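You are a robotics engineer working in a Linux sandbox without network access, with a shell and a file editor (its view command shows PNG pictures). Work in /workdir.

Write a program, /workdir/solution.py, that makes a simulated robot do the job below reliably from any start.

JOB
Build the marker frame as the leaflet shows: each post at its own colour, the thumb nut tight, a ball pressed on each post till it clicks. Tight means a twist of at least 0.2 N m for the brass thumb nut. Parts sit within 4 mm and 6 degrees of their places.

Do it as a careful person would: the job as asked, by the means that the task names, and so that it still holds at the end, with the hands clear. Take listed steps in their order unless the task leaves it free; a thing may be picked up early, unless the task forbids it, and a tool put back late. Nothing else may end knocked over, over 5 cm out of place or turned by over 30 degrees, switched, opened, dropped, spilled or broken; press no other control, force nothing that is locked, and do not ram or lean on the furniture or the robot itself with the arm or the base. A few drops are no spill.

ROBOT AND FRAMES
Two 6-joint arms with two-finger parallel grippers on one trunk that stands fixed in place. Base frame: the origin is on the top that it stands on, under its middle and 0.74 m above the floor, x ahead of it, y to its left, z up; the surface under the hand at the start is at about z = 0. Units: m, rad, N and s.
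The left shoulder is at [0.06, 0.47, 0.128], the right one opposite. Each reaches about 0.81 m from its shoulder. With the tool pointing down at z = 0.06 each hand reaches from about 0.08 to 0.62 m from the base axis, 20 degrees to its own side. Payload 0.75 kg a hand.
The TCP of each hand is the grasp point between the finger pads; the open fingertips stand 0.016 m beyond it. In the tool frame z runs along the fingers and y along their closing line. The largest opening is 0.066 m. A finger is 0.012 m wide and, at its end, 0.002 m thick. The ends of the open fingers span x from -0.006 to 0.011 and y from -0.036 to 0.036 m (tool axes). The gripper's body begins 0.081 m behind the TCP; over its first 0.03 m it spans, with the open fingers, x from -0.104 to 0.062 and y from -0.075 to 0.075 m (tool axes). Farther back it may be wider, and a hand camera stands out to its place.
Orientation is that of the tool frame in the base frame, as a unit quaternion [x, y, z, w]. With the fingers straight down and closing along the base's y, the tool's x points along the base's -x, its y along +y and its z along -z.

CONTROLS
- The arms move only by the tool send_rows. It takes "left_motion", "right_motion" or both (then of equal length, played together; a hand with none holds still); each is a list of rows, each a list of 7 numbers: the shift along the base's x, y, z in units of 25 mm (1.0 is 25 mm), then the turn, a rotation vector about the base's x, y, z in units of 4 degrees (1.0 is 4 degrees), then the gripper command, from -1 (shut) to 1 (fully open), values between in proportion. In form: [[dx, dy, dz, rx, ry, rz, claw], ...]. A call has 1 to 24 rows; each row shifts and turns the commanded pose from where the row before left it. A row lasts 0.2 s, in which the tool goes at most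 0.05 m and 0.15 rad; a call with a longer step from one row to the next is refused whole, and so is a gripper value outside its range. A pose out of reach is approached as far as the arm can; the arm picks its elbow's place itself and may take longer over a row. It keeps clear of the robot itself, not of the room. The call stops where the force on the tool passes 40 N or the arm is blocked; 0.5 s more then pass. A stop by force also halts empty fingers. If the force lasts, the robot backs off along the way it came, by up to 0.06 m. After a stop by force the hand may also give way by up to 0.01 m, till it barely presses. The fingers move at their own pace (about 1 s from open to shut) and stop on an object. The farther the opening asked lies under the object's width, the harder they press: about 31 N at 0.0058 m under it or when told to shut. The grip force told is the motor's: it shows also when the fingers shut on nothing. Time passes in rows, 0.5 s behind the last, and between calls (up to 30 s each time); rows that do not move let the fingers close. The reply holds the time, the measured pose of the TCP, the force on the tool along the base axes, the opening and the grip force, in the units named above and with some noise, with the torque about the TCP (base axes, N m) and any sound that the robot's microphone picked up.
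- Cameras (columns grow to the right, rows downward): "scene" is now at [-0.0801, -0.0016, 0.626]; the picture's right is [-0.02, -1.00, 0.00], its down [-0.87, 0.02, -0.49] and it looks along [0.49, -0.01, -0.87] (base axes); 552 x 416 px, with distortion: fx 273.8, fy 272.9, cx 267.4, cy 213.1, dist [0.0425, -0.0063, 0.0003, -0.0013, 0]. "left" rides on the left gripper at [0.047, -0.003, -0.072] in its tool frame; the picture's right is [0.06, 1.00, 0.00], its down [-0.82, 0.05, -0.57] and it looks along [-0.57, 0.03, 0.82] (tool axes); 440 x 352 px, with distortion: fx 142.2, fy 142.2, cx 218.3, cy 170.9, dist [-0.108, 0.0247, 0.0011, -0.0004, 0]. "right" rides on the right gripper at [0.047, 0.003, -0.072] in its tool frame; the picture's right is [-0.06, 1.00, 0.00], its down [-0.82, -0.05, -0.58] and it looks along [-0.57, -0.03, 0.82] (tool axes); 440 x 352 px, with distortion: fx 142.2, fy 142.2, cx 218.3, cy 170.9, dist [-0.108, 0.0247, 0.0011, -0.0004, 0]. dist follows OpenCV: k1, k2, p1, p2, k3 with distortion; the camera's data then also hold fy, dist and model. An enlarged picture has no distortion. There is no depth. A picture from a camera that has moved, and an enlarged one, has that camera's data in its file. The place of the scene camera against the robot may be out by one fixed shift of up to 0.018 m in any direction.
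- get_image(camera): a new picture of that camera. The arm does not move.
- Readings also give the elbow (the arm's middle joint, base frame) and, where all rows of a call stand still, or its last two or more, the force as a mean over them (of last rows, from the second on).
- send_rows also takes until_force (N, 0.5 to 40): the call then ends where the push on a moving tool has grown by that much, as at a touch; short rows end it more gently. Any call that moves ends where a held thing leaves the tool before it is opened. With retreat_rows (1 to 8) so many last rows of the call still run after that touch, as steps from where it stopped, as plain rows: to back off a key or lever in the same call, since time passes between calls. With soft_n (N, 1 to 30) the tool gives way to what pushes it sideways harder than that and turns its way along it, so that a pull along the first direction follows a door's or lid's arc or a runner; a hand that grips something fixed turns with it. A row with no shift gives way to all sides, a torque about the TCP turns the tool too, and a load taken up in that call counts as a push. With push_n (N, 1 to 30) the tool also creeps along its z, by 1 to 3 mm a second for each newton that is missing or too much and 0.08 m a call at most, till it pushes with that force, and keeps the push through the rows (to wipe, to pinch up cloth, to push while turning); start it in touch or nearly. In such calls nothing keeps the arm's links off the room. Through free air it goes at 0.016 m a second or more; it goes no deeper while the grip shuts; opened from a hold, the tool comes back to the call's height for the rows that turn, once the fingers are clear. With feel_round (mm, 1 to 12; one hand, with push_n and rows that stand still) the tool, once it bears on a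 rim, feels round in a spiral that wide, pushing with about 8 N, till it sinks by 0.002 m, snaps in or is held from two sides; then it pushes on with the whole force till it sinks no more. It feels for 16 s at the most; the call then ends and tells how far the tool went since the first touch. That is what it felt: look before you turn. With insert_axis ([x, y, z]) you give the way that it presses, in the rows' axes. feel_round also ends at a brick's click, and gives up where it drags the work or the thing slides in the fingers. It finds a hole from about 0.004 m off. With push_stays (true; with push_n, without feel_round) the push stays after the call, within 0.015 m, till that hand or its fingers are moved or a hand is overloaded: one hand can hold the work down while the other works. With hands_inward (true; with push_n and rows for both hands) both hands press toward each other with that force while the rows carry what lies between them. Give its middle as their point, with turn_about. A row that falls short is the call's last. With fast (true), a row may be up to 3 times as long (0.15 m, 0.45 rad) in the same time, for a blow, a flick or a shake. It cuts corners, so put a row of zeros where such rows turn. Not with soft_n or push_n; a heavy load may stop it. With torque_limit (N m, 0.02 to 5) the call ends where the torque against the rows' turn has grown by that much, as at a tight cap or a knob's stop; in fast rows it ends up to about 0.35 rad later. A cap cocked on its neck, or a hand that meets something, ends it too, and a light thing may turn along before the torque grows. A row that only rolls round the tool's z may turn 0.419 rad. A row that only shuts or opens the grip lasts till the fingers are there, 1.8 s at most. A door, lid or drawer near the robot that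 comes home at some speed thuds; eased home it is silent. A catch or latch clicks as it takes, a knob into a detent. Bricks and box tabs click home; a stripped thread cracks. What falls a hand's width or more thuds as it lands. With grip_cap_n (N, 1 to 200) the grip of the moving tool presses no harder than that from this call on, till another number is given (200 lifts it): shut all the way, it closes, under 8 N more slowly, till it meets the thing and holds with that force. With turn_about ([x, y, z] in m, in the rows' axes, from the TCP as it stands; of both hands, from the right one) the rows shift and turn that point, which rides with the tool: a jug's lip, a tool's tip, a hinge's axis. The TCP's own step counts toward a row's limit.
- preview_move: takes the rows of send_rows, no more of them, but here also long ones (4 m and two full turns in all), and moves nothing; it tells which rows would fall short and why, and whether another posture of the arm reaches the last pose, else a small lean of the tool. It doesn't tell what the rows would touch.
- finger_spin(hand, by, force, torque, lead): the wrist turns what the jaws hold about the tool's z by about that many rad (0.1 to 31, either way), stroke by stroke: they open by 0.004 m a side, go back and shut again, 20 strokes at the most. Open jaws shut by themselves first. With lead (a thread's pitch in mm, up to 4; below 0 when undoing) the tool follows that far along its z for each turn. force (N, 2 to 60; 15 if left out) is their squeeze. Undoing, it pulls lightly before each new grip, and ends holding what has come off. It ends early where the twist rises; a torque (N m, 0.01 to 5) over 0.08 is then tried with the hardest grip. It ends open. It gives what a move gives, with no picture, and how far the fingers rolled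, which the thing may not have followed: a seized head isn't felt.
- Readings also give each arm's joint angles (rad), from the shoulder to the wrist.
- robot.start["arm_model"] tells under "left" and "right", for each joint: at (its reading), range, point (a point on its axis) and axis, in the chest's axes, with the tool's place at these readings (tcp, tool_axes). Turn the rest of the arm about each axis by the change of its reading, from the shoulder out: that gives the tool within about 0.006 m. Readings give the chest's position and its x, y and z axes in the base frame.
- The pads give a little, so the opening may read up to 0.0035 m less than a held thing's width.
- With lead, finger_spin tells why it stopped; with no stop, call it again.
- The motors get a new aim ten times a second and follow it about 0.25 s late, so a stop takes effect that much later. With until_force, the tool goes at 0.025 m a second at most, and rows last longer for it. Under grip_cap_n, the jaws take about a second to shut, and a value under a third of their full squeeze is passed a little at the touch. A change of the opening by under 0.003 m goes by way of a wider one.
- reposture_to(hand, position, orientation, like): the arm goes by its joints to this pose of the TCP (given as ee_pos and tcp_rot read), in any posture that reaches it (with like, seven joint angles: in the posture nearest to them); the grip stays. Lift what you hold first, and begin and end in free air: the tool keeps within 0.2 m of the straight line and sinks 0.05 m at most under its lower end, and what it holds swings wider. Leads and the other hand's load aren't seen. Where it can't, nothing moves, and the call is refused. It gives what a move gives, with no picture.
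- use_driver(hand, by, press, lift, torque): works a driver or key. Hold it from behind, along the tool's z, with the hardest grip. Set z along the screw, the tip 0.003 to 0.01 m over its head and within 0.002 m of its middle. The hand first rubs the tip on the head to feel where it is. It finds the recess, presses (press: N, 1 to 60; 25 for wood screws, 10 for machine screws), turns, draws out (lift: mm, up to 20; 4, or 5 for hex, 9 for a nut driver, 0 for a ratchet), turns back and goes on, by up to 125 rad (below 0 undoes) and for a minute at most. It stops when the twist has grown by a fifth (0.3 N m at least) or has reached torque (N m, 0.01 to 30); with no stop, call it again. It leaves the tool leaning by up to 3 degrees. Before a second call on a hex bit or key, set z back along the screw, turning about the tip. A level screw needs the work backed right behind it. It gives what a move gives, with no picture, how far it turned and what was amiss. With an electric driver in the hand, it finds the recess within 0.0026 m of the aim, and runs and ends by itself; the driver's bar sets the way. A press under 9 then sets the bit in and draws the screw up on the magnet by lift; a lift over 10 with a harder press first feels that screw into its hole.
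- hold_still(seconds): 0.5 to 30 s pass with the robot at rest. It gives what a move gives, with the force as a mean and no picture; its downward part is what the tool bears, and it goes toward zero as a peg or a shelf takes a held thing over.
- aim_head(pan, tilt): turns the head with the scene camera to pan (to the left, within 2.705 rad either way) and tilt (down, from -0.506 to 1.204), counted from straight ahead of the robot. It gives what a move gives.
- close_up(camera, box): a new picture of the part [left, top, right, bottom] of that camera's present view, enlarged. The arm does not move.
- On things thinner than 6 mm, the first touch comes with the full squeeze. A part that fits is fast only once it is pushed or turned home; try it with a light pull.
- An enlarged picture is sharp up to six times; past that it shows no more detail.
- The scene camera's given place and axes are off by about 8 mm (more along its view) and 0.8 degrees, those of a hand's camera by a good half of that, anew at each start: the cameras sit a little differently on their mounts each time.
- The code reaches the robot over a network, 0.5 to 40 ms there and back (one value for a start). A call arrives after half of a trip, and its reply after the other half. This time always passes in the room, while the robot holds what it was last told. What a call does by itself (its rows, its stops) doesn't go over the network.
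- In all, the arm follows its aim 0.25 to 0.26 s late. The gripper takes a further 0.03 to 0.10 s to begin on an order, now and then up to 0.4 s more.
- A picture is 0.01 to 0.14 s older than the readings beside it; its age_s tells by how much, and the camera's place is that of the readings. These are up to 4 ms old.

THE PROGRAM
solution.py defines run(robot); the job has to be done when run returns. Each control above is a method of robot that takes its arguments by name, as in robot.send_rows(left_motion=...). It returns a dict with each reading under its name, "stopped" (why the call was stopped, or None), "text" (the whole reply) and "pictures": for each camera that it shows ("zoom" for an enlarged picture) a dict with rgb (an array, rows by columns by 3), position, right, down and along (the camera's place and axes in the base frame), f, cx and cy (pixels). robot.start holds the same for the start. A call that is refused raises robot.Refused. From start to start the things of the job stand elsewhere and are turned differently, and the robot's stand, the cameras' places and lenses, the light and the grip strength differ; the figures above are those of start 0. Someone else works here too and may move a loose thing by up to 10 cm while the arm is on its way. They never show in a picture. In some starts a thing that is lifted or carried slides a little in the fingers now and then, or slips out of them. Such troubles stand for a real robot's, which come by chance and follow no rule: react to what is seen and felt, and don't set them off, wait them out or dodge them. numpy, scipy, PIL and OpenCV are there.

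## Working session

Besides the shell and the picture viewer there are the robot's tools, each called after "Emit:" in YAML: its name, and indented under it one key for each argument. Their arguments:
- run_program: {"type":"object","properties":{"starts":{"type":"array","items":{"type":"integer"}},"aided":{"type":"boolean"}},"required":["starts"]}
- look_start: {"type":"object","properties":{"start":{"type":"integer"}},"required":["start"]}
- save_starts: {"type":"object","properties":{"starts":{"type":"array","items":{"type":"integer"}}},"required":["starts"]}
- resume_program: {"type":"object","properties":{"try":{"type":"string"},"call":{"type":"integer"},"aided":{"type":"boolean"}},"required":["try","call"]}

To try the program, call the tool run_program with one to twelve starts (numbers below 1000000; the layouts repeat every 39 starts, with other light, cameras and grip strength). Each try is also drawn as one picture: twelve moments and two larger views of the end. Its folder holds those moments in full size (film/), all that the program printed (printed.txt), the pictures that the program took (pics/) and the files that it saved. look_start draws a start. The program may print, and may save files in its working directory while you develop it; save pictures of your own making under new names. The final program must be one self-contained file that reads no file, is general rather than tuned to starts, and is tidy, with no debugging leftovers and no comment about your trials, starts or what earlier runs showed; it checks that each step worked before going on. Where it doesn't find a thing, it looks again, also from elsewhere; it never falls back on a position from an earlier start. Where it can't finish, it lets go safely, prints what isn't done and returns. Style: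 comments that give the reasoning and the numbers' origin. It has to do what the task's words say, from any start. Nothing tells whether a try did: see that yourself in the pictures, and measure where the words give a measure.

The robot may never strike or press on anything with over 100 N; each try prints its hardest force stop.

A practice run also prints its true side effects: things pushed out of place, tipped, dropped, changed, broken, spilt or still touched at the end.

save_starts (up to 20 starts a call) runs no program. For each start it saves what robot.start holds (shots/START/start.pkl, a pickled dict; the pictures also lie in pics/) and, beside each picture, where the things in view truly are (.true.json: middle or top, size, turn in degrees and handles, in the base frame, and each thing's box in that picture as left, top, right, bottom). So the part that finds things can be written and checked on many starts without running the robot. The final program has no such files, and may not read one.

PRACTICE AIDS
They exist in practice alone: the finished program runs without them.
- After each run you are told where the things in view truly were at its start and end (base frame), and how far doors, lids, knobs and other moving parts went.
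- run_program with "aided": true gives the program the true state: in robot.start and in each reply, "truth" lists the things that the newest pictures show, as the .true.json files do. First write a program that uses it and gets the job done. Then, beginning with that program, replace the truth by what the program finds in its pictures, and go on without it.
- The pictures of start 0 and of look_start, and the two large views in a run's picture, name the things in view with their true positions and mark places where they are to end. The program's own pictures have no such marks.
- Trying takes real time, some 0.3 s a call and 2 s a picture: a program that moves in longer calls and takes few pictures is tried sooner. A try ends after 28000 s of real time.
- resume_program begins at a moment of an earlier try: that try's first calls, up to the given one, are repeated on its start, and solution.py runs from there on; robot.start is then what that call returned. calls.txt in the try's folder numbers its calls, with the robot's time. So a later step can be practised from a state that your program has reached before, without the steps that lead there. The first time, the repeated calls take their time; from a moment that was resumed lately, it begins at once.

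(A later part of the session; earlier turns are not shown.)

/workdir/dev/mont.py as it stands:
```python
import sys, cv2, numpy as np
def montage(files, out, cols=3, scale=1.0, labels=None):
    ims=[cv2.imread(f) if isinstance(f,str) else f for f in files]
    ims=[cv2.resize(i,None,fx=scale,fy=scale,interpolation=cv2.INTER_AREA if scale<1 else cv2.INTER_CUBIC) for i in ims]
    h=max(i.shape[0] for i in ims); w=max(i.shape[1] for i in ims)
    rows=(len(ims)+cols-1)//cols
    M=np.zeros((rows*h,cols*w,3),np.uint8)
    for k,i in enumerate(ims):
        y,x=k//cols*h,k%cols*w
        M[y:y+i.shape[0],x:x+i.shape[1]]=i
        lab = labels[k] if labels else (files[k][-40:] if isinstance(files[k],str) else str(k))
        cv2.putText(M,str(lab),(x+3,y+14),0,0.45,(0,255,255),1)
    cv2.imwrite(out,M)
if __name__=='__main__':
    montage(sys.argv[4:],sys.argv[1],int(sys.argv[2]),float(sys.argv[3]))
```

Emit:
run_program:
  starts: [81,82,16,17,18,20,22,23,25,27,28,29]

```text
start 81: the program ran to its end; ended at 1210 s after 1094 calls; force stops 0; side effects: none; picture: runs/032_start81/film.png
truly, at the start (base frame, m): marker plate middle [0.342, 0.067, 0.055], turned -76.0 degrees; bubble level middle [0.065, 0.321, 0.009], turned 84.0 degrees; cross bar middle [0.143, 0.06, 0.015], turned -56.0 degrees; medium blue post middle [0.11, 0.297, 0.04], turned -85.0 degrees; short yellow post middle [0.106, 0.342, 0.03], turned -85.0 degrees; long red post middle [0.203, 0.26, 0.05], turned -85.0 degrees; medium blue post middle [0.199, 0.305, 0.04], turned -85.0 degrees; short yellow post middle [0.114, 0.252, 0.03], turned -85.0 degrees; long red post middle [0.195, 0.35, 0.05], turned -85.0 degrees; brass thumb nut middle [0.243, -0.312, 0.007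], turned -156.0 degrees; marker ball middle [0.091, -0.082, 0.015], turned -123.0 degrees; marker ball middle [0.132, -0.165, 0.015], turned 91.0 degrees; marker ball middle [0.059, -0.153, 0.015], turned 10.0 degrees; marker ball middle [0.303, -0.088, 0.025], turned -90.0 degrees; marker ball middle [0.304, -0.138, 0.025], turned -90.0 degrees; marker ball middle [0.3, -0.214, 0.025], turned -90.0 degrees
truly, at the end (base frame, m): marker plate middle [0.342, 0.067, 0.055], turned -76.0 degrees; bubble level middle [0.356, 0.007, 0.023], turned 82.0 degrees; cross bar middle [0.346, 0.049, 0.099], turned -77.0 degrees; medium blue post middle [0.277, 0.129, 0.05], turned -71.0 degrees; short yellow post middle [0.328, 0.124, 0.122], turned -86.0 degrees; long red post middle [0.371, 0.151, 0.06], turned -72.0 degrees; medium blue post middle [0.388, 0.079, 0.05], turned -27.0 degrees; short yellow post middle [0.312, -0.017, 0.04], turned -71.0 degrees; long red post middle [0.363, -0.025, 0.142], turned 137.0 degrees; brass thumb nut middle [0.342, 0.067, 0.103], turned -49.0 degrees; marker ball middle [0.371, 0.151, 0.114], turned -93.0 degrees; marker ball middle [0.328, 0.124, 0.156], turned 119.0 degrees; marker ball middle [0.277, 0.129, 0.094], turned 40.0 degrees; marker ball middle [0.388, 0.079, 0.094], turned -91.0 degrees; marker ball middle [0.312, -0.017, 0.074], turned -91.0 degrees; marker ball middle [0.363, -0.025, 0.196], turned -30.0 degrees
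The marker frame is built.

start 82: the program ran to its end; ended at 1164 s after 1009 calls; force stops 0; side effects: none; picture: runs/032_start82/film.png
truly, at the start (base frame, m): marker plate middle [0.376, 0.042, 0.055], turned 87.0 degrees; bubble level middle [0.152, 0.34, 0.009], turned -180.0 degrees; cross bar middle [0.404, -0.216, 0.025], turned 97.0 degrees; medium blue post middle [0.23, 0.303, 0.04], turned -66.0 degrees; short yellow post middle [0.212, 0.345, 0.03], turned -66.0 degrees; long red post middle [0.33, 0.298, 0.05], turned -66.0 degrees; medium blue post middle [0.312, 0.339, 0.04], turned -66.0 degrees; short yellow post middle [0.248, 0.262, 0.03], turned -66.0 degrees; long red post middle [0.295, 0.381, 0.05], turned -66.0 degrees; brass thumb nut middle [0.15, -0.317, 0.007], turned 133.0 degrees; marker ball middle [0.194, -0.073, 0.015], turned -130.0 degrees; marker ball middle [0.199, -0.178, 0.015], turned -97.0 degrees; marker ball middle [0.067, -0.188, 0.015], turned -132.0 degrees; marker ball middle [0.33, -0.127, 0.025], turned -85.0 degrees; marker ball middle [0.335, -0.177, 0.025], turned -85.0 degrees; marker ball middle [0.339, -0.227, 0.025], turned -85.0 degrees
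truly, at the end (base frame, m): marker plate middle [0.376, 0.043, 0.055], turned 87.0 degrees; bubble level middle [0.38, 0.104, 0.023], turned -94.0 degrees; cross bar middle [0.377, 0.061, 0.099], turned 87.0 degrees; medium blue post middle [0.328, 0.046, 0.05], turned -40.0 degrees; short yellow post middle [0.372, -0.015, 0.122], turned 34.0 degrees; long red post middle [0.323, -0.029, 0.06], turned -70.0 degrees; medium blue post middle [0.419, -0.035, 0.05], turned -161.0 degrees; short yellow post middle [0.428, 0.115, 0.04], turned -85.0 degrees; long red post middle [0.381, 0.138, 0.142], turned -100.0 degrees; brass thumb nut middle [0.376, 0.043, 0.103], turned -178.0 degrees; marker ball middle [0.328, 0.046, 0.094], turned -119.0 degrees; marker ball middle [0.381, 0.138, 0.196], turned -71.0 degrees; marker ball middle [0.428, 0.115, 0.074], turned -61.0 degrees; marker ball middle [0.323, -0.03, 0.114], turned -88.0 degrees; marker ball middle [0.419, -0.035, 0.094], turned -89.0 degrees; marker ball middle [0.372, -0.015, 0.156], turned -58.0 degrees
The marker frame is built.

start 16: the program ran to its end; ended at 1199 s after 1086 calls; force stops 0; side effects: none; picture: runs/032_start16/film.png
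truly, at the start (base frame, m): marker plate middle [0.171, 0.108, 0.055], turned -110.0 degrees; bubble level middle [0.367, 0.218, 0.009], turned 167.0 degrees; cross bar middle [0.374, -0.148, 0.025], turned 103.0 degrees; medium blue post middle [0.3, 0.383, 0.04], turned -74.0 degrees; short yellow post middle [0.287, 0.426, 0.03], turned -74.0 degrees; long red post middle [0.399, 0.365, 0.05], turned -74.0 degrees; medium blue post middle [0.386, 0.408, 0.04], turned -74.0 degrees; short yellow post middle [0.312, 0.34, 0.03], turned -74.0 degrees; long red post middle [0.374, 0.451, 0.05], turned -74.0 degrees; brass thumb nut middle [0.274, -0.316, 0.007], turned 170.0 degrees; marker ball middle [0.11, -0.092, 0.015], turned -50.0 degrees; marker ball middle [0.176, -0.042, 0.015], turned -90.0 degrees; marker ball middle [0.118, -0.177, 0.015], turned 174.0 degrees; marker ball middle [0.302, -0.081, 0.025], turned -90.0 degrees; marker ball middle [0.322, -0.131, 0.025], turned 108.0 degrees; marker ball middle [0.324, -0.191, 0.025], turned 46.0 degrees
truly, at the end (base frame, m): marker plate middle [0.171, 0.108, 0.055], turned -110.0 degrees; bubble level middle [0.15, 0.05, 0.023], turned -77.0 degrees; cross bar middle [0.164, 0.091, 0.099], turned -110.0 degrees; medium blue post middle [0.216, 0.092, 0.05], turned -63.0 degrees; short yellow post middle [0.19, 0.163, 0.122], turned -124.0 degrees; long red post middle [0.138, 0.019, 0.142], turned -138.0 degrees; medium blue post middle [0.151, 0.195, 0.05], turned -93.0 degrees; short yellow post middle [0.1, 0.054, 0.04], turned -156.0 degrees; long red post middle [0.241, 0.163, 0.06], turned -93.0 degrees; brass thumb nut middle [0.171, 0.108, 0.103], turned 8.0 degrees; marker ball middle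 [0.216, 0.092, 0.094], turned -23.0 degrees; marker ball middle [0.241, 0.163, 0.114], turned -79.0 degrees; marker ball middle [0.19, 0.163, 0.156], turned -161.0 degrees; marker ball middle [0.1, 0.054, 0.074], turned -65.0 degrees; marker ball middle [0.151, 0.195, 0.094], turned 149.0 degrees; marker ball middle [0.138, 0.019, 0.196], turned 86.0 degrees
The marker frame is built.

start 17: the program ran to its end; ended at 1164 s after 973 calls; force stops 0; side effects: none; picture: runs/032_start17/film.png
truly, at the start (base frame, m): marker plate middle [0.335, 0.125, 0.055], turned -127.0 degrees; bubble level middle [0.163, 0.19, 0.009], turned -25.0 degrees; cross bar middle [0.253, -0.3, 0.015], turned -22.0 degrees; medium blue post middle [0.284, 0.385, 0.04], turned -84.0 degrees; short yellow post middle [0.279, 0.429, 0.03], turned -84.0 degrees; long red post middle [0.378, 0.35, 0.05], turned -84.0 degrees; medium blue post middle [0.374, 0.394, 0.04], turned -84.0 degrees; short yellow post middle [0.289, 0.34, 0.03], turned -84.0 degrees; long red post middle [0.369, 0.439, 0.05], turned -84.0 degrees; brass thumb nut middle [0.259, -0.18, 0.017], turned -85.0 degrees; marker ball middle [0.049, 0.068, 0.015], turned 129.0 degrees; marker ball middle [0.131, -0.036, 0.015], turned -132.0 degrees; marker ball middle [0.27, -0.138, 0.025], turned -90.0 degrees; marker ball middle [0.167, 0.044, 0.015], turned 35.0 degrees; marker ball middle [0.339, -0.071, 0.025], turned 103.0 degrees; marker ball middle [0.32, -0.138, 0.025], turned -90.0 degrees
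truly, at the end (base frame, m): marker plate middle [0.335, 0.125, 0.055], turned -127.0 degrees; bubble level middle [0.297, 0.075, 0.023], turned 42.0 degrees; cross bar middle [0.323, 0.11, 0.099], turned -127.0 degrees; medium blue post middle [0.373, 0.096, 0.05], turned -74.0 degrees; short yellow post middle [0.37, 0.171, 0.122], turned -107.0 degrees; long red post middle [0.277, 0.049, 0.142], turned -136.0 degrees; medium blue post middle [0.341, 0.214, 0.05], turned -75.0 degrees; short yellow post middle [0.251, 0.094, 0.04], turned -121.0 degrees; long red post middle [0.418, 0.156, 0.06], turned -121.0 degrees; brass thumb nut middle [0.335, 0.125, 0.103], turned -9.0 degrees; marker ball middle [0.341, 0.214, 0.094], turned 137.0 degrees; marker ball middle [0.373, 0.096, 0.094], turned -108.0 degrees; marker ball middle [0.37, 0.171, 0.156], turned -67.0 degrees; marker ball middle [0.418, 0.156, 0.114], turned 72.0 degrees; marker ball middle [0.251, 0.094, 0.074], turned 141.0 degrees; marker ball middle [0.277, 0.049, 0.196], turned -37.0 degrees
Setback: the ball is not where it was seen
The marker frame is built.

start 18: the program ran to its end; ended at 1151 s after 1039 calls; force stops 0; side effects: none; picture: runs/032_start18/film.png
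truly, at the start (base frame, m): marker plate middle [0.191, 0.014, 0.055], turned 113.0 degrees; bubble level middle [0.413, 0.036, 0.009], turned 122.0 degrees; cross bar middle [0.436, -0.099, 0.015], turned -71.0 degrees; medium blue post middle [0.265, 0.293, 0.04], turned -89.0 degrees; short yellow post middle [0.264, 0.338, 0.03], turned -89.0 degrees; long red post middle [0.356, 0.25, 0.05], turned -89.0 degrees; medium blue post middle [0.355, 0.295, 0.04], turned -89.0 degrees; short yellow post middle [0.266, 0.248, 0.03], turned -89.0 degrees; long red post middle [0.354, 0.34, 0.05], turned -89.0 degrees; brass thumb nut middle [0.269, -0.387, 0.007], turned 111.0 degrees; marker ball middle [0.067, -0.145, 0.015], turned 114.0 degrees; marker ball middle [0.22, -0.2, 0.025], turned -90.0 degrees; marker ball middle [0.044, -0.229, 0.015], turned 119.0 degrees; marker ball middle [0.27, -0.15, 0.025], turned -90.0 degrees; marker ball middle [0.27, -0.2, 0.025], turned -90.0 degrees; marker ball middle [0.27, -0.25, 0.025], turned -90.0 degrees
truly, at the end (base frame, m): marker plate middle [0.191, 0.014, 0.055], turned 113.0 degrees; bubble level middle [0.167, 0.071, 0.023], turned 100.0 degrees; cross bar middle [0.184, 0.031, 0.099], turned 113.0 degrees; medium blue post middle [0.147, -0.005, 0.05], turned -176.0 degrees; short yellow post middle [0.213, -0.04, 0.122], turned -55.0 degrees; long red post middle [0.154, 0.101, 0.142], turned -139.0 degrees; medium blue post middle [0.264, -0.037, 0.05], turned -93.0 degrees; short yellow post middle [0.206, 0.101, 0.04], turned -126.0 degrees; long red post middle [0.176, -0.074, 0.06], turned -125.0 degrees; brass thumb nut middle [0.191, 0.014, 0.103], turned -104.0 degrees; marker ball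 middle [0.154, 0.101, 0.196], turned 121.0 degrees; marker ball middle [0.147, -0.005, 0.094], turned -37.0 degrees; marker ball middle [0.213, -0.04, 0.156], turned 168.0 degrees; marker ball middle [0.176, -0.074, 0.114], turned -82.0 degrees; marker ball middle [0.264, -0.037, 0.094], turned -51.0 degrees; marker ball middle [0.206, 0.101, 0.074], turned -91.0 degrees
The marker frame is built.

start 20: the program ran to its end; ended at 2308 s after 1598 calls; force stops 0; side effects: none; picture: runs/032_start20/film.png
truly, at the start (base frame, m): marker plate middle [0.233, 0.049, 0.055], turned 16.0 degrees; bubble level middle [0.394, 0.323, 0.009], turned 66.0 degrees; cross bar middle [0.394, -0.014, 0.015], turned -87.0 degrees; medium blue post middle [0.133, 0.269, 0.04], turned -67.0 degrees; short yellow post middle [0.115, 0.311, 0.03], turned -67.0 degrees; long red post middle [0.233, 0.264, 0.05], turned -67.0 degrees; medium blue post middle [0.215, 0.305, 0.04], turned -67.0 degrees; short yellow post middle [0.15, 0.228, 0.03], turned -67.0 degrees; long red post middle [0.197, 0.346, 0.05], turned -67.0 degrees; brass thumb nut middle [0.069, -0.177, 0.007], turned -105.0 degrees; marker ball middle [0.224, -0.16, 0.025], turned -97.0 degrees; marker ball middle [0.143, -0.127, 0.015], turned 101.0 degrees; marker ball middle [0.162, -0.283, 0.015], turned -6.0 degrees; marker ball middle [0.262, -0.079, 0.015], turned 21.0 degrees; marker ball middle [0.267, -0.216, 0.025], turned -97.0 degrees; marker ball middle [0.293, -0.267, 0.025], turned -11.0 degrees
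truly, at the end (base frame, m): marker plate middle [0.233, 0.049, 0.055], turned 16.0 degrees; bubble level middle [0.293, 0.066, 0.023], turned -39.0 degrees; cross bar middle [0.251, 0.054, 0.099], turned 16.0 degrees; medium blue post middle [0.174, -0.018, 0.05], turned -83.0 degrees; short yellow post middle [0.114, 0.311, 0.03], turned -67.0 degrees; long red post middle [0.148, 0.074, 0.06], turned -96.0 degrees; medium blue post middle [0.22, 0.095, 0.05], turned -96.0 degrees; short yellow post middle [0.318, 0.023, 0.04], turned -49.0 degrees; long red post middle [0.197, 0.347, 0.05], turned -67.0 degrees; brass thumb nut middle [0.069, -0.177, 0.007], turned -105.0 degrees; marker ball middle [0.22, 0.095, 0.094], turned -36.0 degrees; marker ball middle [0.174, -0.018, 0.094], turned 132.0 degrees; marker ball middle [0.162, -0.283, 0.015], turned -6.0 degrees; marker ball middle [0.148, 0.074, 0.114], turned 37.0 degrees; marker ball middle [0.318, 0.023, 0.074], turned -50.0 degrees; marker ball middle [0.292, -0.268, 0.025], turned -11.0 degrees
Setback: the bar does not sit right
Setback: the bar is not where it was seen
Setback: no bar is to be found
Setback: no bar is to be found
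Setback: no bar is to be found
Setback: no bar is to be found
Setback: no bar is to be found
Setback: no bar is to be found
Not done: cross bar; thumb nut; red post at (96, 0) mm on the bar; yellow post at (-58, 0) mm on the bar; ball on the red post at (96, 0) mm on the bar; ball on the yellow post at (-58, 0) mm on the bar; tightening the nut

start 22: the program ran to its end; ended at 1168 s after 979 calls; force stops 0; side effects: none; picture: runs/032_start22/film.png
truly, at the start (base frame, m): marker plate middle [0.346, 0.027, 0.055], turned 72.0 degrees; bubble level middle [0.186, 0.339, 0.009], turned -68.0 degrees; cross bar middle [0.402, -0.256, 0.015], turned -105.0 degrees; medium blue post middle [0.282, 0.303, 0.04], turned -113.0 degrees; short yellow post middle [0.3, 0.344, 0.03], turned -113.0 degrees; long red post middle [0.347, 0.226, 0.05], turned -113.0 degrees; medium blue post middle [0.365, 0.267, 0.04], turned -113.0 degrees; short yellow post middle [0.265, 0.262, 0.03], turned -113.0 degrees; long red post middle [0.383, 0.309, 0.05], turned -113.0 degrees; brass thumb nut middle [0.251, -0.347, 0.017], turned -24.0 degrees; marker ball middle [0.264, -0.158, 0.025], turned -19.0 degrees; marker ball middle [0.057, -0.127, 0.015], turned -38.0 degrees; marker ball middle [0.219, -0.272, 0.025], turned -114.0 degrees; marker ball middle [0.139, -0.067, 0.015], turned 11.0 degrees; marker ball middle [0.285, -0.246, 0.025], turned -114.0 degrees; marker ball middle [0.265, -0.292, 0.025], turned -114.0 degrees
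truly, at the end (base frame, m): marker plate middle [0.346, 0.027, 0.055], turned 72.0 degrees; bubble level middle [0.366, 0.086, 0.023], turned 64.0 degrees; cross bar middle [0.352, 0.045, 0.099], turned 71.0 degrees; medium blue post middle [0.301, 0.042, 0.05], turned -101.0 degrees; short yellow post middle [0.327, -0.028, 0.122], turned -177.0 degrees; long red post middle [0.277, -0.028, 0.06], turned -147.0 degrees; medium blue post middle [0.368, -0.059, 0.05], turned -175.0 degrees; short yellow post middle [0.415, 0.084, 0.04], turned -131.0 degrees; long red post middle [0.376, 0.117, 0.142], turned -130.0 degrees; brass thumb nut middle [0.346, 0.027, 0.103], turned 61.0 degrees; marker ball middle [0.301, 0.042, 0.094], turned 6.0 degrees; marker ball middle [0.415, 0.084, 0.074], turned 3.0 degrees; marker ball middle [0.376, 0.117, 0.196], turned -13.0 degrees; marker ball middle [0.277, -0.028, 0.114], turned 22.0 degrees; marker ball middle [0.368, -0.059, 0.094], turned -87.0 degrees; marker ball middle [0.327, -0.028, 0.156], turned -57.0 degrees
The marker frame is built.

start 23: the program ran to its end; ended at 1161 s after 1061 calls; force stops 0; side effects: none; picture: runs/032_start23/film.png
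truly, at the start (base frame, m): marker plate middle [0.179, 0.131, 0.055], turned -103.0 degrees; bubble level middle [0.117, 0.341, 0.009], turned 45.0 degrees; cross bar middle [0.376, -0.109, 0.015], turned -91.0 degrees; medium blue post middle [0.214, 0.409, 0.04], turned -74.0 degrees; short yellow post middle [0.201, 0.452, 0.03], turned -74.0 degrees; long red post middle [0.313, 0.39, 0.05], turned -74.0 degrees; medium blue post middle [0.3, 0.434, 0.04], turned -74.0 degrees; short yellow post middle [0.226, 0.366, 0.03], turned -74.0 degrees; long red post middle [0.288, 0.477, 0.05], turned -74.0 degrees; brass thumb nut middle [0.086, -0.265, 0.007], turned 125.0 degrees; marker ball middle [0.038, 0.091, 0.015], turned -137.0 degrees; marker ball middle [0.058, -0.077, 0.015], turned -75.0 degrees; marker ball middle [0.038, -0.143, 0.015], turned 57.0 degrees; marker ball middle [0.225, -0.095, 0.025], turned -88.0 degrees; marker ball middle [0.227, -0.145, 0.025], turned -88.0 degrees; marker ball middle [0.226, -0.239, 0.025], turned -90.0 degrees
truly, at the end (base frame, m): marker plate middle [0.179, 0.131, 0.055], turned -103.0 degrees; bubble level middle [0.165, 0.071, 0.023], turned 32.0 degrees; cross bar middle [0.175, 0.113, 0.099], turned -103.0 degrees; medium blue post middle [0.149, 0.215, 0.05], turned -133.0 degrees; short yellow post middle [0.192, 0.188, 0.122], turned -149.0 degrees; long red post middle [0.242, 0.193, 0.06], turned -87.0 degrees; medium blue post middle [0.226, 0.12, 0.05], turned -27.0 degrees; short yellow post middle [0.115, 0.069, 0.04], turned 54.0 degrees; long red post middle [0.157, 0.039, 0.142], turned -147.0 degrees; brass thumb nut middle [0.179, 0.131, 0.103], turned 153.0 degrees; marker ball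 middle [0.149, 0.215, 0.094], turned -149.0 degrees; marker ball middle [0.115, 0.069, 0.074], turned -72.0 degrees; marker ball middle [0.192, 0.188, 0.156], turned 106.0 degrees; marker ball middle [0.242, 0.193, 0.114], turned -71.0 degrees; marker ball middle [0.226, 0.12, 0.094], turned -27.0 degrees; marker ball middle [0.157, 0.039, 0.196], turned -28.0 degrees
The marker frame is built.

start 25: the program did not end by itself; ended at 752 s after 664 calls; force stops 0; side effects: none; picture: runs/032_start25/film.png
truly, at the start (base frame, m): marker plate middle [0.347, 0.043, 0.055], turned 17.0 degrees; bubble level middle [0.122, 0.118, 0.009], turned -161.0 degrees; cross bar middle [0.41, -0.252, 0.015], turned -92.0 degrees; medium blue post middle [0.144, 0.266, 0.04], turned -80.0 degrees; short yellow post middle [0.136, 0.31, 0.03], turned -80.0 degrees; long red post middle [0.24, 0.237, 0.05], turned -80.0 degrees; medium blue post middle [0.233, 0.281, 0.04], turned -80.0 degrees; short yellow post middle [0.152, 0.222, 0.03], turned -80.0 degrees; long red post middle [0.225, 0.326, 0.05], turned -80.0 degrees; brass thumb nut middle [0.241, -0.354, 0.017], turned -96.0 degrees; marker ball middle [0.183, -0.014, 0.015], turned 58.0 degrees; marker ball middle [0.246, -0.22, 0.025], turned -100.0 degrees; marker ball middle [0.202, -0.288, 0.015], turned -127.0 degrees; marker ball middle [0.217, -0.081, 0.015], turned 168.0 degrees; marker ball middle [0.295, -0.229, 0.025], turned -100.0 degrees; marker ball middle [0.286, -0.278, 0.025], turned -100.0 degrees
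truly, at the end (base frame, m): marker plate middle [0.347, 0.043, 0.055], turned 17.0 degrees; cross bar middle [0.365, 0.049, 0.099], turned 18.0 degrees; medium blue post middle [0.29, -0.025, 0.05], turned -153.0 degrees; short yellow post middle [0.135, 0.312, 0.03], turned -80.0 degrees; long red post middle [0.261, 0.067, 0.06], turned -64.0 degrees; medium blue post middle [0.332, 0.089, 0.05], turned -91.0 degrees; long red post middle [0.224, 0.327, 0.05], turned -81.0 degrees; brass thumb nut middle [0.101, 0.001, 0.007], turned -64.0 degrees; marker ball middle [0.261, 0.067, 0.114], turned 77.0 degrees; marker ball middle [0.29, -0.025, 0.094], turned -68.0 degrees; marker ball middle [0.202, -0.288, 0.015], turned -127.0 degrees; marker ball middle [0.217, -0.081, 0.015], turned 168.0 degrees; marker ball middle [0.433, 0.019, 0.074], turned -37.0 degrees; marker ball middle [0.332, 0.089, 0.094], turned -157.0 degrees; flat sieve middle [0.28, -0.57, 0.02], turned -90.0 degrees; sieve rest middle [0.28, -0.558, 0.007], turned -90.0 degrees

start 27: the program did not end by itself; ended at 789 s after 692 calls; force stops 0; side effects: none; picture: runs/032_start27/film.png
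truly, at the start (base frame, m): marker plate middle [0.322, 0.014, 0.055], turned 98.0 degrees; bubble level middle [0.368, 0.214, 0.009], turned -10.0 degrees; cross bar middle [0.359, -0.305, 0.025], turned -115.0 degrees; medium blue post middle [0.189, 0.274, 0.04], turned -97.0 degrees; short yellow post middle [0.194, 0.319, 0.03], turned -97.0 degrees; long red post middle [0.273, 0.219, 0.05], turned -97.0 degrees; medium blue post middle [0.278, 0.264, 0.04], turned -97.0 degrees; short yellow post middle [0.184, 0.23, 0.03], turned -97.0 degrees; long red post middle [0.283, 0.309, 0.05], turned -97.0 degrees; brass thumb nut middle [0.249, -0.424, 0.007], turned -175.0 degrees; marker ball middle [0.151, -0.044, 0.015], turned -100.0 degrees; marker ball middle [0.145, -0.197, 0.015], turned 161.0 degrees; marker ball middle [0.226, -0.3, 0.025], turned -140.0 degrees; marker ball middle [0.277, -0.15, 0.025], turned -87.0 degrees; marker ball middle [0.28, -0.2, 0.025], turned -87.0 degrees; marker ball middle [0.282, -0.25, 0.025], turned -87.0 degrees
truly, at the end (base frame, m): marker plate middle [0.322, 0.014, 0.055], turned 98.0 degrees; bubble level middle [0.313, 0.075, 0.023], turned -46.0 degrees; cross bar middle [0.319, 0.032, 0.099], turned 98.0 degrees; medium blue post middle [0.38, -0.053, 0.05], turned 136.0 degrees; short yellow post middle [0.194, 0.319, 0.03], turned -97.0 degrees; long red post middle [0.273, 0.219, 0.05], turned -97.0 degrees; medium blue post middle [0.274, 0.007, 0.05], turned -57.0 degrees; short yellow post middle [0.358, 0.095, 0.04], turned -88.0 degrees; long red post middle [0.285, -0.067, 0.06], turned -87.0 degrees; brass thumb nut middle [0.322, 0.014, 0.108], turned 74.0 degrees; marker ball middle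 [0.274, 0.007, 0.094], turned -75.0 degrees; marker ball middle [0.145, -0.197, 0.015], turned 161.0 degrees; marker ball middle [0.226, -0.302, 0.025], turned -140.0 degrees; marker ball middle [0.285, -0.067, 0.114], turned -77.0 degrees; marker ball middle [0.38, -0.053, 0.094], turned -62.0 degrees; marker ball middle [0.358, 0.095, 0.074], turned 27.0 degrees
Setback: the ball is not where it was seen

start 28: the program ran to its end; ended at 1282 s after 1079 calls; force stops 0; side effects: none; picture: runs/032_start28/film.png
truly, at the start (base frame, m): marker plate middle [0.245, 0.011, 0.055], turned 12.0 degrees; bubble level middle [0.425, -0.079, 0.009], turned -30.0 degrees; cross bar middle [0.419, -0.252, 0.021], turned 139.0 degrees; medium blue post middle [0.11, 0.242, 0.04], turned -67.0 degrees; short yellow post middle [0.092, 0.283, 0.03], turned -67.0 degrees; long red post middle [0.21, 0.235, 0.05], turned -67.0 degrees; medium blue post middle [0.193, 0.276, 0.04], turned -67.0 degrees; short yellow post middle [0.127, 0.2, 0.03], turned -67.0 degrees; long red post middle [0.175, 0.318, 0.05], turned -67.0 degrees; brass thumb nut middle [0.063, -0.329, 0.007], turned 31.0 degrees; marker ball middle [0.089, -0.046, 0.015], turned 160.0 degrees; marker ball middle [0.233, -0.188, 0.025], turned -94.0 degrees; marker ball middle [0.121, -0.218, 0.015], turned -119.0 degrees; marker ball middle [0.287, -0.142, 0.025], turned -94.0 degrees; marker ball middle [0.283, -0.192, 0.025], turned -94.0 degrees; marker ball middle [0.279, -0.242, 0.025], turned -94.0 degrees
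truly, at the end (base frame, m): marker plate middle [0.245, 0.011, 0.055], turned 12.0 degrees; bubble level middle [0.306, 0.024, 0.023], turned 113.0 degrees; cross bar middle [0.264, 0.015, 0.099], turned 12.0 degrees; medium blue post middle [0.236, 0.058, 0.05], turned -70.0 degrees; short yellow post middle [0.189, -0.001, 0.122], turned 65.0 degrees; long red post middle [0.162, 0.042, 0.06], turned -90.0 degrees; medium blue post middle [0.182, -0.052, 0.05], turned -86.0 degrees; long red post middle [0.338, 0.031, 0.142], turned 49.0 degrees; brass thumb nut middle [0.245, 0.011, 0.103], turned 148.0 degrees; marker ball middle [0.236, 0.058, 0.094], turned 111.0 degrees; marker ball middle [0.329, -0.021, 0.074], turned -68.0 degrees; marker ball middle [0.189, -0.001, 0.156], turned -63.0 degrees; marker ball middle [0.162, 0.042, 0.114], turned -84.0 degrees; marker ball middle [0.182, -0.052, 0.094], turned -67.0 degrees; marker ball middle [0.338, 0.031, 0.196], turned -7.0 degrees; flat sieve middle [0.28, -0.57, 0.02], turned -90.0 degrees
Setback: the right arm was stopped: row 4 (row 4: the arm is stretched; short by 0.007 m and 0.105 rad)
The marker frame is built.

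start 29: the program ran to its end; ended at 1195 s after 1024 calls; force stops 0; side effects: none; picture: runs/032_start29/film.png
truly, at the start (base frame, m): marker plate middle [0.322, 0.075, 0.055], turned 175.0 degrees; bubble level middle [0.174, 0.374, 0.009], turned -168.0 degrees; cross bar middle [0.346, -0.179, 0.025], turned -82.0 degrees; medium blue post middle [0.317, 0.279, 0.04], turned -89.0 degrees; short yellow post middle [0.316, 0.324, 0.03], turned -89.0 degrees; long red post middle [0.408, 0.237, 0.05], turned -89.0 degrees; medium blue post middle [0.407, 0.282, 0.04], turned -89.0 degrees; short yellow post middle [0.318, 0.234, 0.03], turned -89.0 degrees; long red post middle [0.406, 0.326, 0.05], turned -89.0 degrees; brass thumb nut middle [0.252, -0.299, 0.017], turned -176.0 degrees; marker ball middle [0.09, 0.013, 0.015], turned -4.0 degrees; marker ball middle [0.175, -0.12, 0.015], turned 172.0 degrees; marker ball middle [0.093, -0.241, 0.015], turned -124.0 degrees; marker ball middle [0.15, -0.036, 0.015], turned 137.0 degrees; marker ball middle [0.286, -0.159, 0.025], turned -82.0 degrees; marker ball middle [0.293, -0.208, 0.025], turned -82.0 degrees
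truly, at the end (base frame, m): marker plate middle [0.322, 0.075, 0.055], turned 175.0 degrees; bubble level middle [0.26, 0.08, 0.023], turned 51.0 degrees; cross bar middle [0.304, 0.076, 0.099], turned 176.0 degrees; medium blue post middle [0.318, 0.026, 0.05], turned -123.0 degrees; short yellow post middle [0.38, 0.07, 0.122], turned -94.0 degrees; long red post middle [0.227, 0.082, 0.142], turned -124.0 degrees; medium blue post middle [0.4, 0.117, 0.05], turned -93.0 degrees; short yellow post middle [0.251, 0.129, 0.04], turned -109.0 degrees; long red post middle [0.393, 0.021, 0.06], turned -109.0 degrees; brass thumb nut middle [0.322, 0.075, 0.103], turned -146.0 degrees; marker ball middle [0.251, 0.129, 0.074], turned 50.0 degrees; marker ball middle [0.4, 0.117, 0.094], turned 166.0 degrees; marker ball middle [0.227, 0.082, 0.196], turned -24.0 degrees; marker ball middle [0.393, 0.021, 0.114], turned 162.0 degrees; marker ball middle [0.318, 0.026, 0.094], turned -72.0 degrees; marker ball middle [0.38, 0.07, 0.156], turned 162.0 degrees
The marker frame is built.
```

```bash
cd /workdir/runs; for s in 25 27; do echo == $s; ls 032_start$s | grep -v '^o[0-9]\|^s[0-9]'; tail -n 8 032_start$s/log.txt | cut -c1-250; tail -n 5 032_start$s/printed.txt; tail -n 4 032_start$s/calls.txt | cut -c1-250; du -sh 032_start$s; done; du -sh 032_start20 032_start81
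```

```text
== 25
calls.txt
film
film.png
log.txt
pics
printed.txt
solution.py
 720 #632  take nut[ 241 -358   11] t1 sup 0.88 n 94 [-1.3 -2.   1.  -0.5 -0.3  0. ] o099
 722 #635  take nut[ 241 -358   11] t1 sup 0.87 n 201 [ 0.  -0.1 -0.  -0.8 -0.   0. ] o100
 722 #635  same sup 0.85 n 105
 728 #641  same sup 0.19 n 24
 728 #641  check_hold nut[ 241 -360   36] t5 sup 0.66 n 82 [ 1.9  0.7  0.9  1.9 -7.1  0. ] o101
 728 #641  held w 24.6 27.0 [-0.7  0.2 -1.1  0.  -6.9  0. ]
 735 #645  same sup 0.69 n 85
 735 #645  check_hold nut[103  -3  16] t11 sup 0.83 n 104 [-0.5 -1.1 -1.3 -8.6  6.2 -0.1] o102
661 752.3 s close_up
662 752.3 s close_up
663 752.4 s close_up
664 752.4 s close_up
107M	032_start25
== 27
calls.txt
film
film.png
log.txt
pics
printed.txt
solution.py
 758 #664  skew -0.3
 764 #671  mouth [ 0.4  1.1 14.3  1.5 -2.1 -0. ] 2.4
 771 #673  {'torque_limit': 0.12} F [1.8, 4.4, -4.1] T [0.01, -0.08, 0.05] w 0.0244 []
 771 #673  home True [0.2 1.1 5.6 2.5 1.2 0. ]
 774 #678  sight_seat plate[319  19   0] t1 sup 0.82 n 564 [ 0.6  0.   0.2  0.  -0.1  0.1] o106
 774 #678  measure_skew bar[318  18  84] t1 sup 0.60 n 58 [-0.   0.1 -0.1  0.   0.   0. ] o107
 774 #678  skew -0.3
 774 #678  confirm nut[319  18 100] t2 sup 0.80 n 102 [ 0.6  0.2  4.1 -0.1 -1.2 -0. ] o108
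Setback: the ball is not where it was seen
689 789.0 s close_up
690 789.1 s close_up
691 789.1 s close_up
692 789.2 s close_up
101M	032_start27
186M	032_start20
166M	032_start81
```

```bash
cd /workdir/runs; grep -n -A32 'PLAN cross bar' 032_start20/log.txt | cut -c1-220 | head -60
```

```text
189: 620 #630  PLAN cross bar left cost 5.2 bar[400   3  -2] t0 lean 12 
190- 634 #636  take bar[398   4   0] t0 sup 0.81 n 75 [-1.8  0.4  2.1  0.3  0.1 -0.1] o086
191- 639 #642  take bar[398   3   0] t0 sup 0.87 n 168 [ 0.1 -0.3 -0.2 -0.1 -0.6  0. ] o087
192- 639 #642  same sup 0.95 n 95
193- 644 #647  same sup 0.65 n 61
194- 644 #647  check_hold bar[397   3  21] t0 sup 0.80 n 70 [ 0.2  0.2  1.4 -0.2 -0.  -0. ] o088
195- 644 #647  held w 23.5 26.6 [ 0.7  0.2 -0.1 -0.  -0.1  0. ]
196- 652 #653  same sup 0.64 n 56
197- 652 #653  check_hold bar[236  48 150] t0 sup 0.69 n 61 [-0.3 -0.   0.1 -0.2  0.2  0. ] o089
198- 652 #653  sight_seat plate[237  48   0] t1 sup 0.80 n 238 [-0.6  0.6  0.2 -0.1  0.5 -0. ] o090
199- 657 #660  sight_seat plate[237  48   0] t1 sup 0.81 n 265 [ 0.2 -0.2  0.1  0.1  0.  -0.1] o091
200- 661 #665  mouth [-0.  -0.7 22.6 -0.   0.1  0.2] 1.7
201- 664 #666  {'push_n': 8} F [-0.4, -1.4, 11.5] T [0.24, 0.29, 0.06] w 0.0235 []
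202- 666 #667  {'push_n': 1} F [-0.7, 3.0, 4.2] T [-0.06, 0.03, -0.03] w 0.0235 []
203- 666 #667  home True [-0.1  0.1 -0.1 -0.  -0.3  0.1]
204- 670 #672  sight_seat plate[237  48   1] t1 sup 0.87 n 297 [ 0.1 -0.5  0.3 -0.2 -0.1  0.1] o092
205- 670 #672  measure_skew bar[238  48  85] t1 sup 0.61 n 118 [ 0.1  0.2  0.1 -0.  -0.  -0. ] o093
206- 670 #672  skew -0.0
207- 670 #672  confirm bar[238  48  87] t2 sup 0.62 n 60 [ 0.2 -0.   2.1 -0.5  1.1  0.2] o094
208- 670 #672  PRINT Setback: the bar does not sit right
209- 682 #690  survey plate[238  48   0] t0 tray[ 269 -248    0] t0 rack[185 269   0] t0 red[202 346   4] t0 nut[  74 -178    0] t1 yellow[119 310   4] t0 ball[ 167 -285   17] t0 ball[ 298 -269   27] t1 bar[238  48  87] 
210- 682 #690  o095
211: 682 #690  PLAN cross bar left cost 3.0 bar[238  48  87] t2 lean 2 
212- 696 #696  take bar[238  48  83] t2 sup 0.50 n 51 [-0.7  0.5 -3.5  0.7  0.8 -0.2] o096
213- 696 #696  PRINT Setback: the bar is not where it was seen
214- 707 #714  survey plate[238  48   0] t0 tray[ 269 -247    0] t0 rack[185 269   0] t0 red[202 346   4] t0 nut[  74 -178    0] t1 yellow[119 310   4] t0 ball[ 167 -285   17] t0 ball[ 298 -269   27] t1 nut[223  35  13] 
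215- 707 #714  o097
216- 974 #851  PRINT Setback: no bar is to be found
217- 974 #866  survey plate[238  48   0] t0 tray[ 269 -248    0] t0 rack[185 269   0] t0 red[202 346   4] t0 nut[  74 -178    0] t1 yellow[119 310   4] t0 ball[ 167 -285   17] t0 ball[ 298 -269   27] t1 nut[223  35  13] 
218- 974 #866  o098
219-1242 #1002  PRINT Setback: no bar is to be found
220-1242 #1017  survey plate[238  48   0] t0 tray[ 269 -248    0] t0 rack[185 269   0] t0 red[202 346   4] t0 nut[  74 -178    0] t1 yellow[119 310   4] t0 ball[ 167 -285   17] t0 ball[ 298 -269   27] t1 nut[223  35  13]
221-1242 #1017  o099
222-1508 #1150  PRINT Setback: no bar is to be found
223-1508 #1165  survey plate[238  48   0] t0 tray[ 269 -248    0] t0 rack[185 269   0] t0 red[202 346   4] t0 nut[  74 -178    0] t1 yellow[119 310   4] t0 ball[ 167 -285   17] t0 ball[ 298 -269   27] t1 nut[223  35  13]
224-1508 #1165  o100
225-1777 #1303  PRINT Setback: no bar is to be found
226-1777 #1318  survey plate[238  48   0] t0 tray[ 269 -248    0] t0 rack[185 269   0] t0 red[202 346   4] t0 nut[  74 -178    0] t1 yellow[119 310   4] t0 ball[ 167 -285   17] t0 ball[ 298 -269   27] t1 nut[223  35  13]
227-1777 #1318  o101
228-2040 #1449  PRINT Setback: no bar is to be found
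229-2040 #1464  survey plate[238  48   0] t0 tray[ 269 -248    0] t0 rack[185 269   0] t0 red[202 346   4] t0 nut[  74 -178    0] t1 yellow[119 310   4] t0 ball[ 167 -285   17] t0 ball[ 298 -269   27] t1 nut[223  35  13]
230-2040 #1464  o102
231-2308 #1598  PRINT Setback: no bar is to be found
232-2308 #1598  PRINT Not done: cross bar; thumb nut; red post at (96, 0) mm on the bar; yellow post at (-58, 0) mm on the bar; ball on the red post at (96, 0) mm on the bar; ball on the yellow post at (-58, 0) mm on the
```

```bash
free -m; dmesg 2>/dev/null | grep -i -E 'oom|killed' | tail -8 | cut -c1-250; cat /sys/fs/cgroup/memory.max /sys/fs/cgroup/memory.events 2>/dev/null; cd /workdir/runs; ls -la --time-style=full-iso 032_start25/log.txt 032_start27/log.txt; python3 ../dev/mont.py /tmp/m.png 2 1 032_start20/o093*.jpg 032_start20/o094*.jpg 032_start20/o096*.jpg
```

```text
               total        used        free      shared  buff/cache   available
Mem:            3987         395        3079          13         764        3591
Swap:              0           0           0
-rw-r--r-- 1 agent agent 19264 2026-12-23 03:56:48.237562993 +0000 032_start25/log.txt
-rw-r--r-- 1 agent agent 19972 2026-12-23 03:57:25.812310179 +0000 032_start27/log.txt
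```

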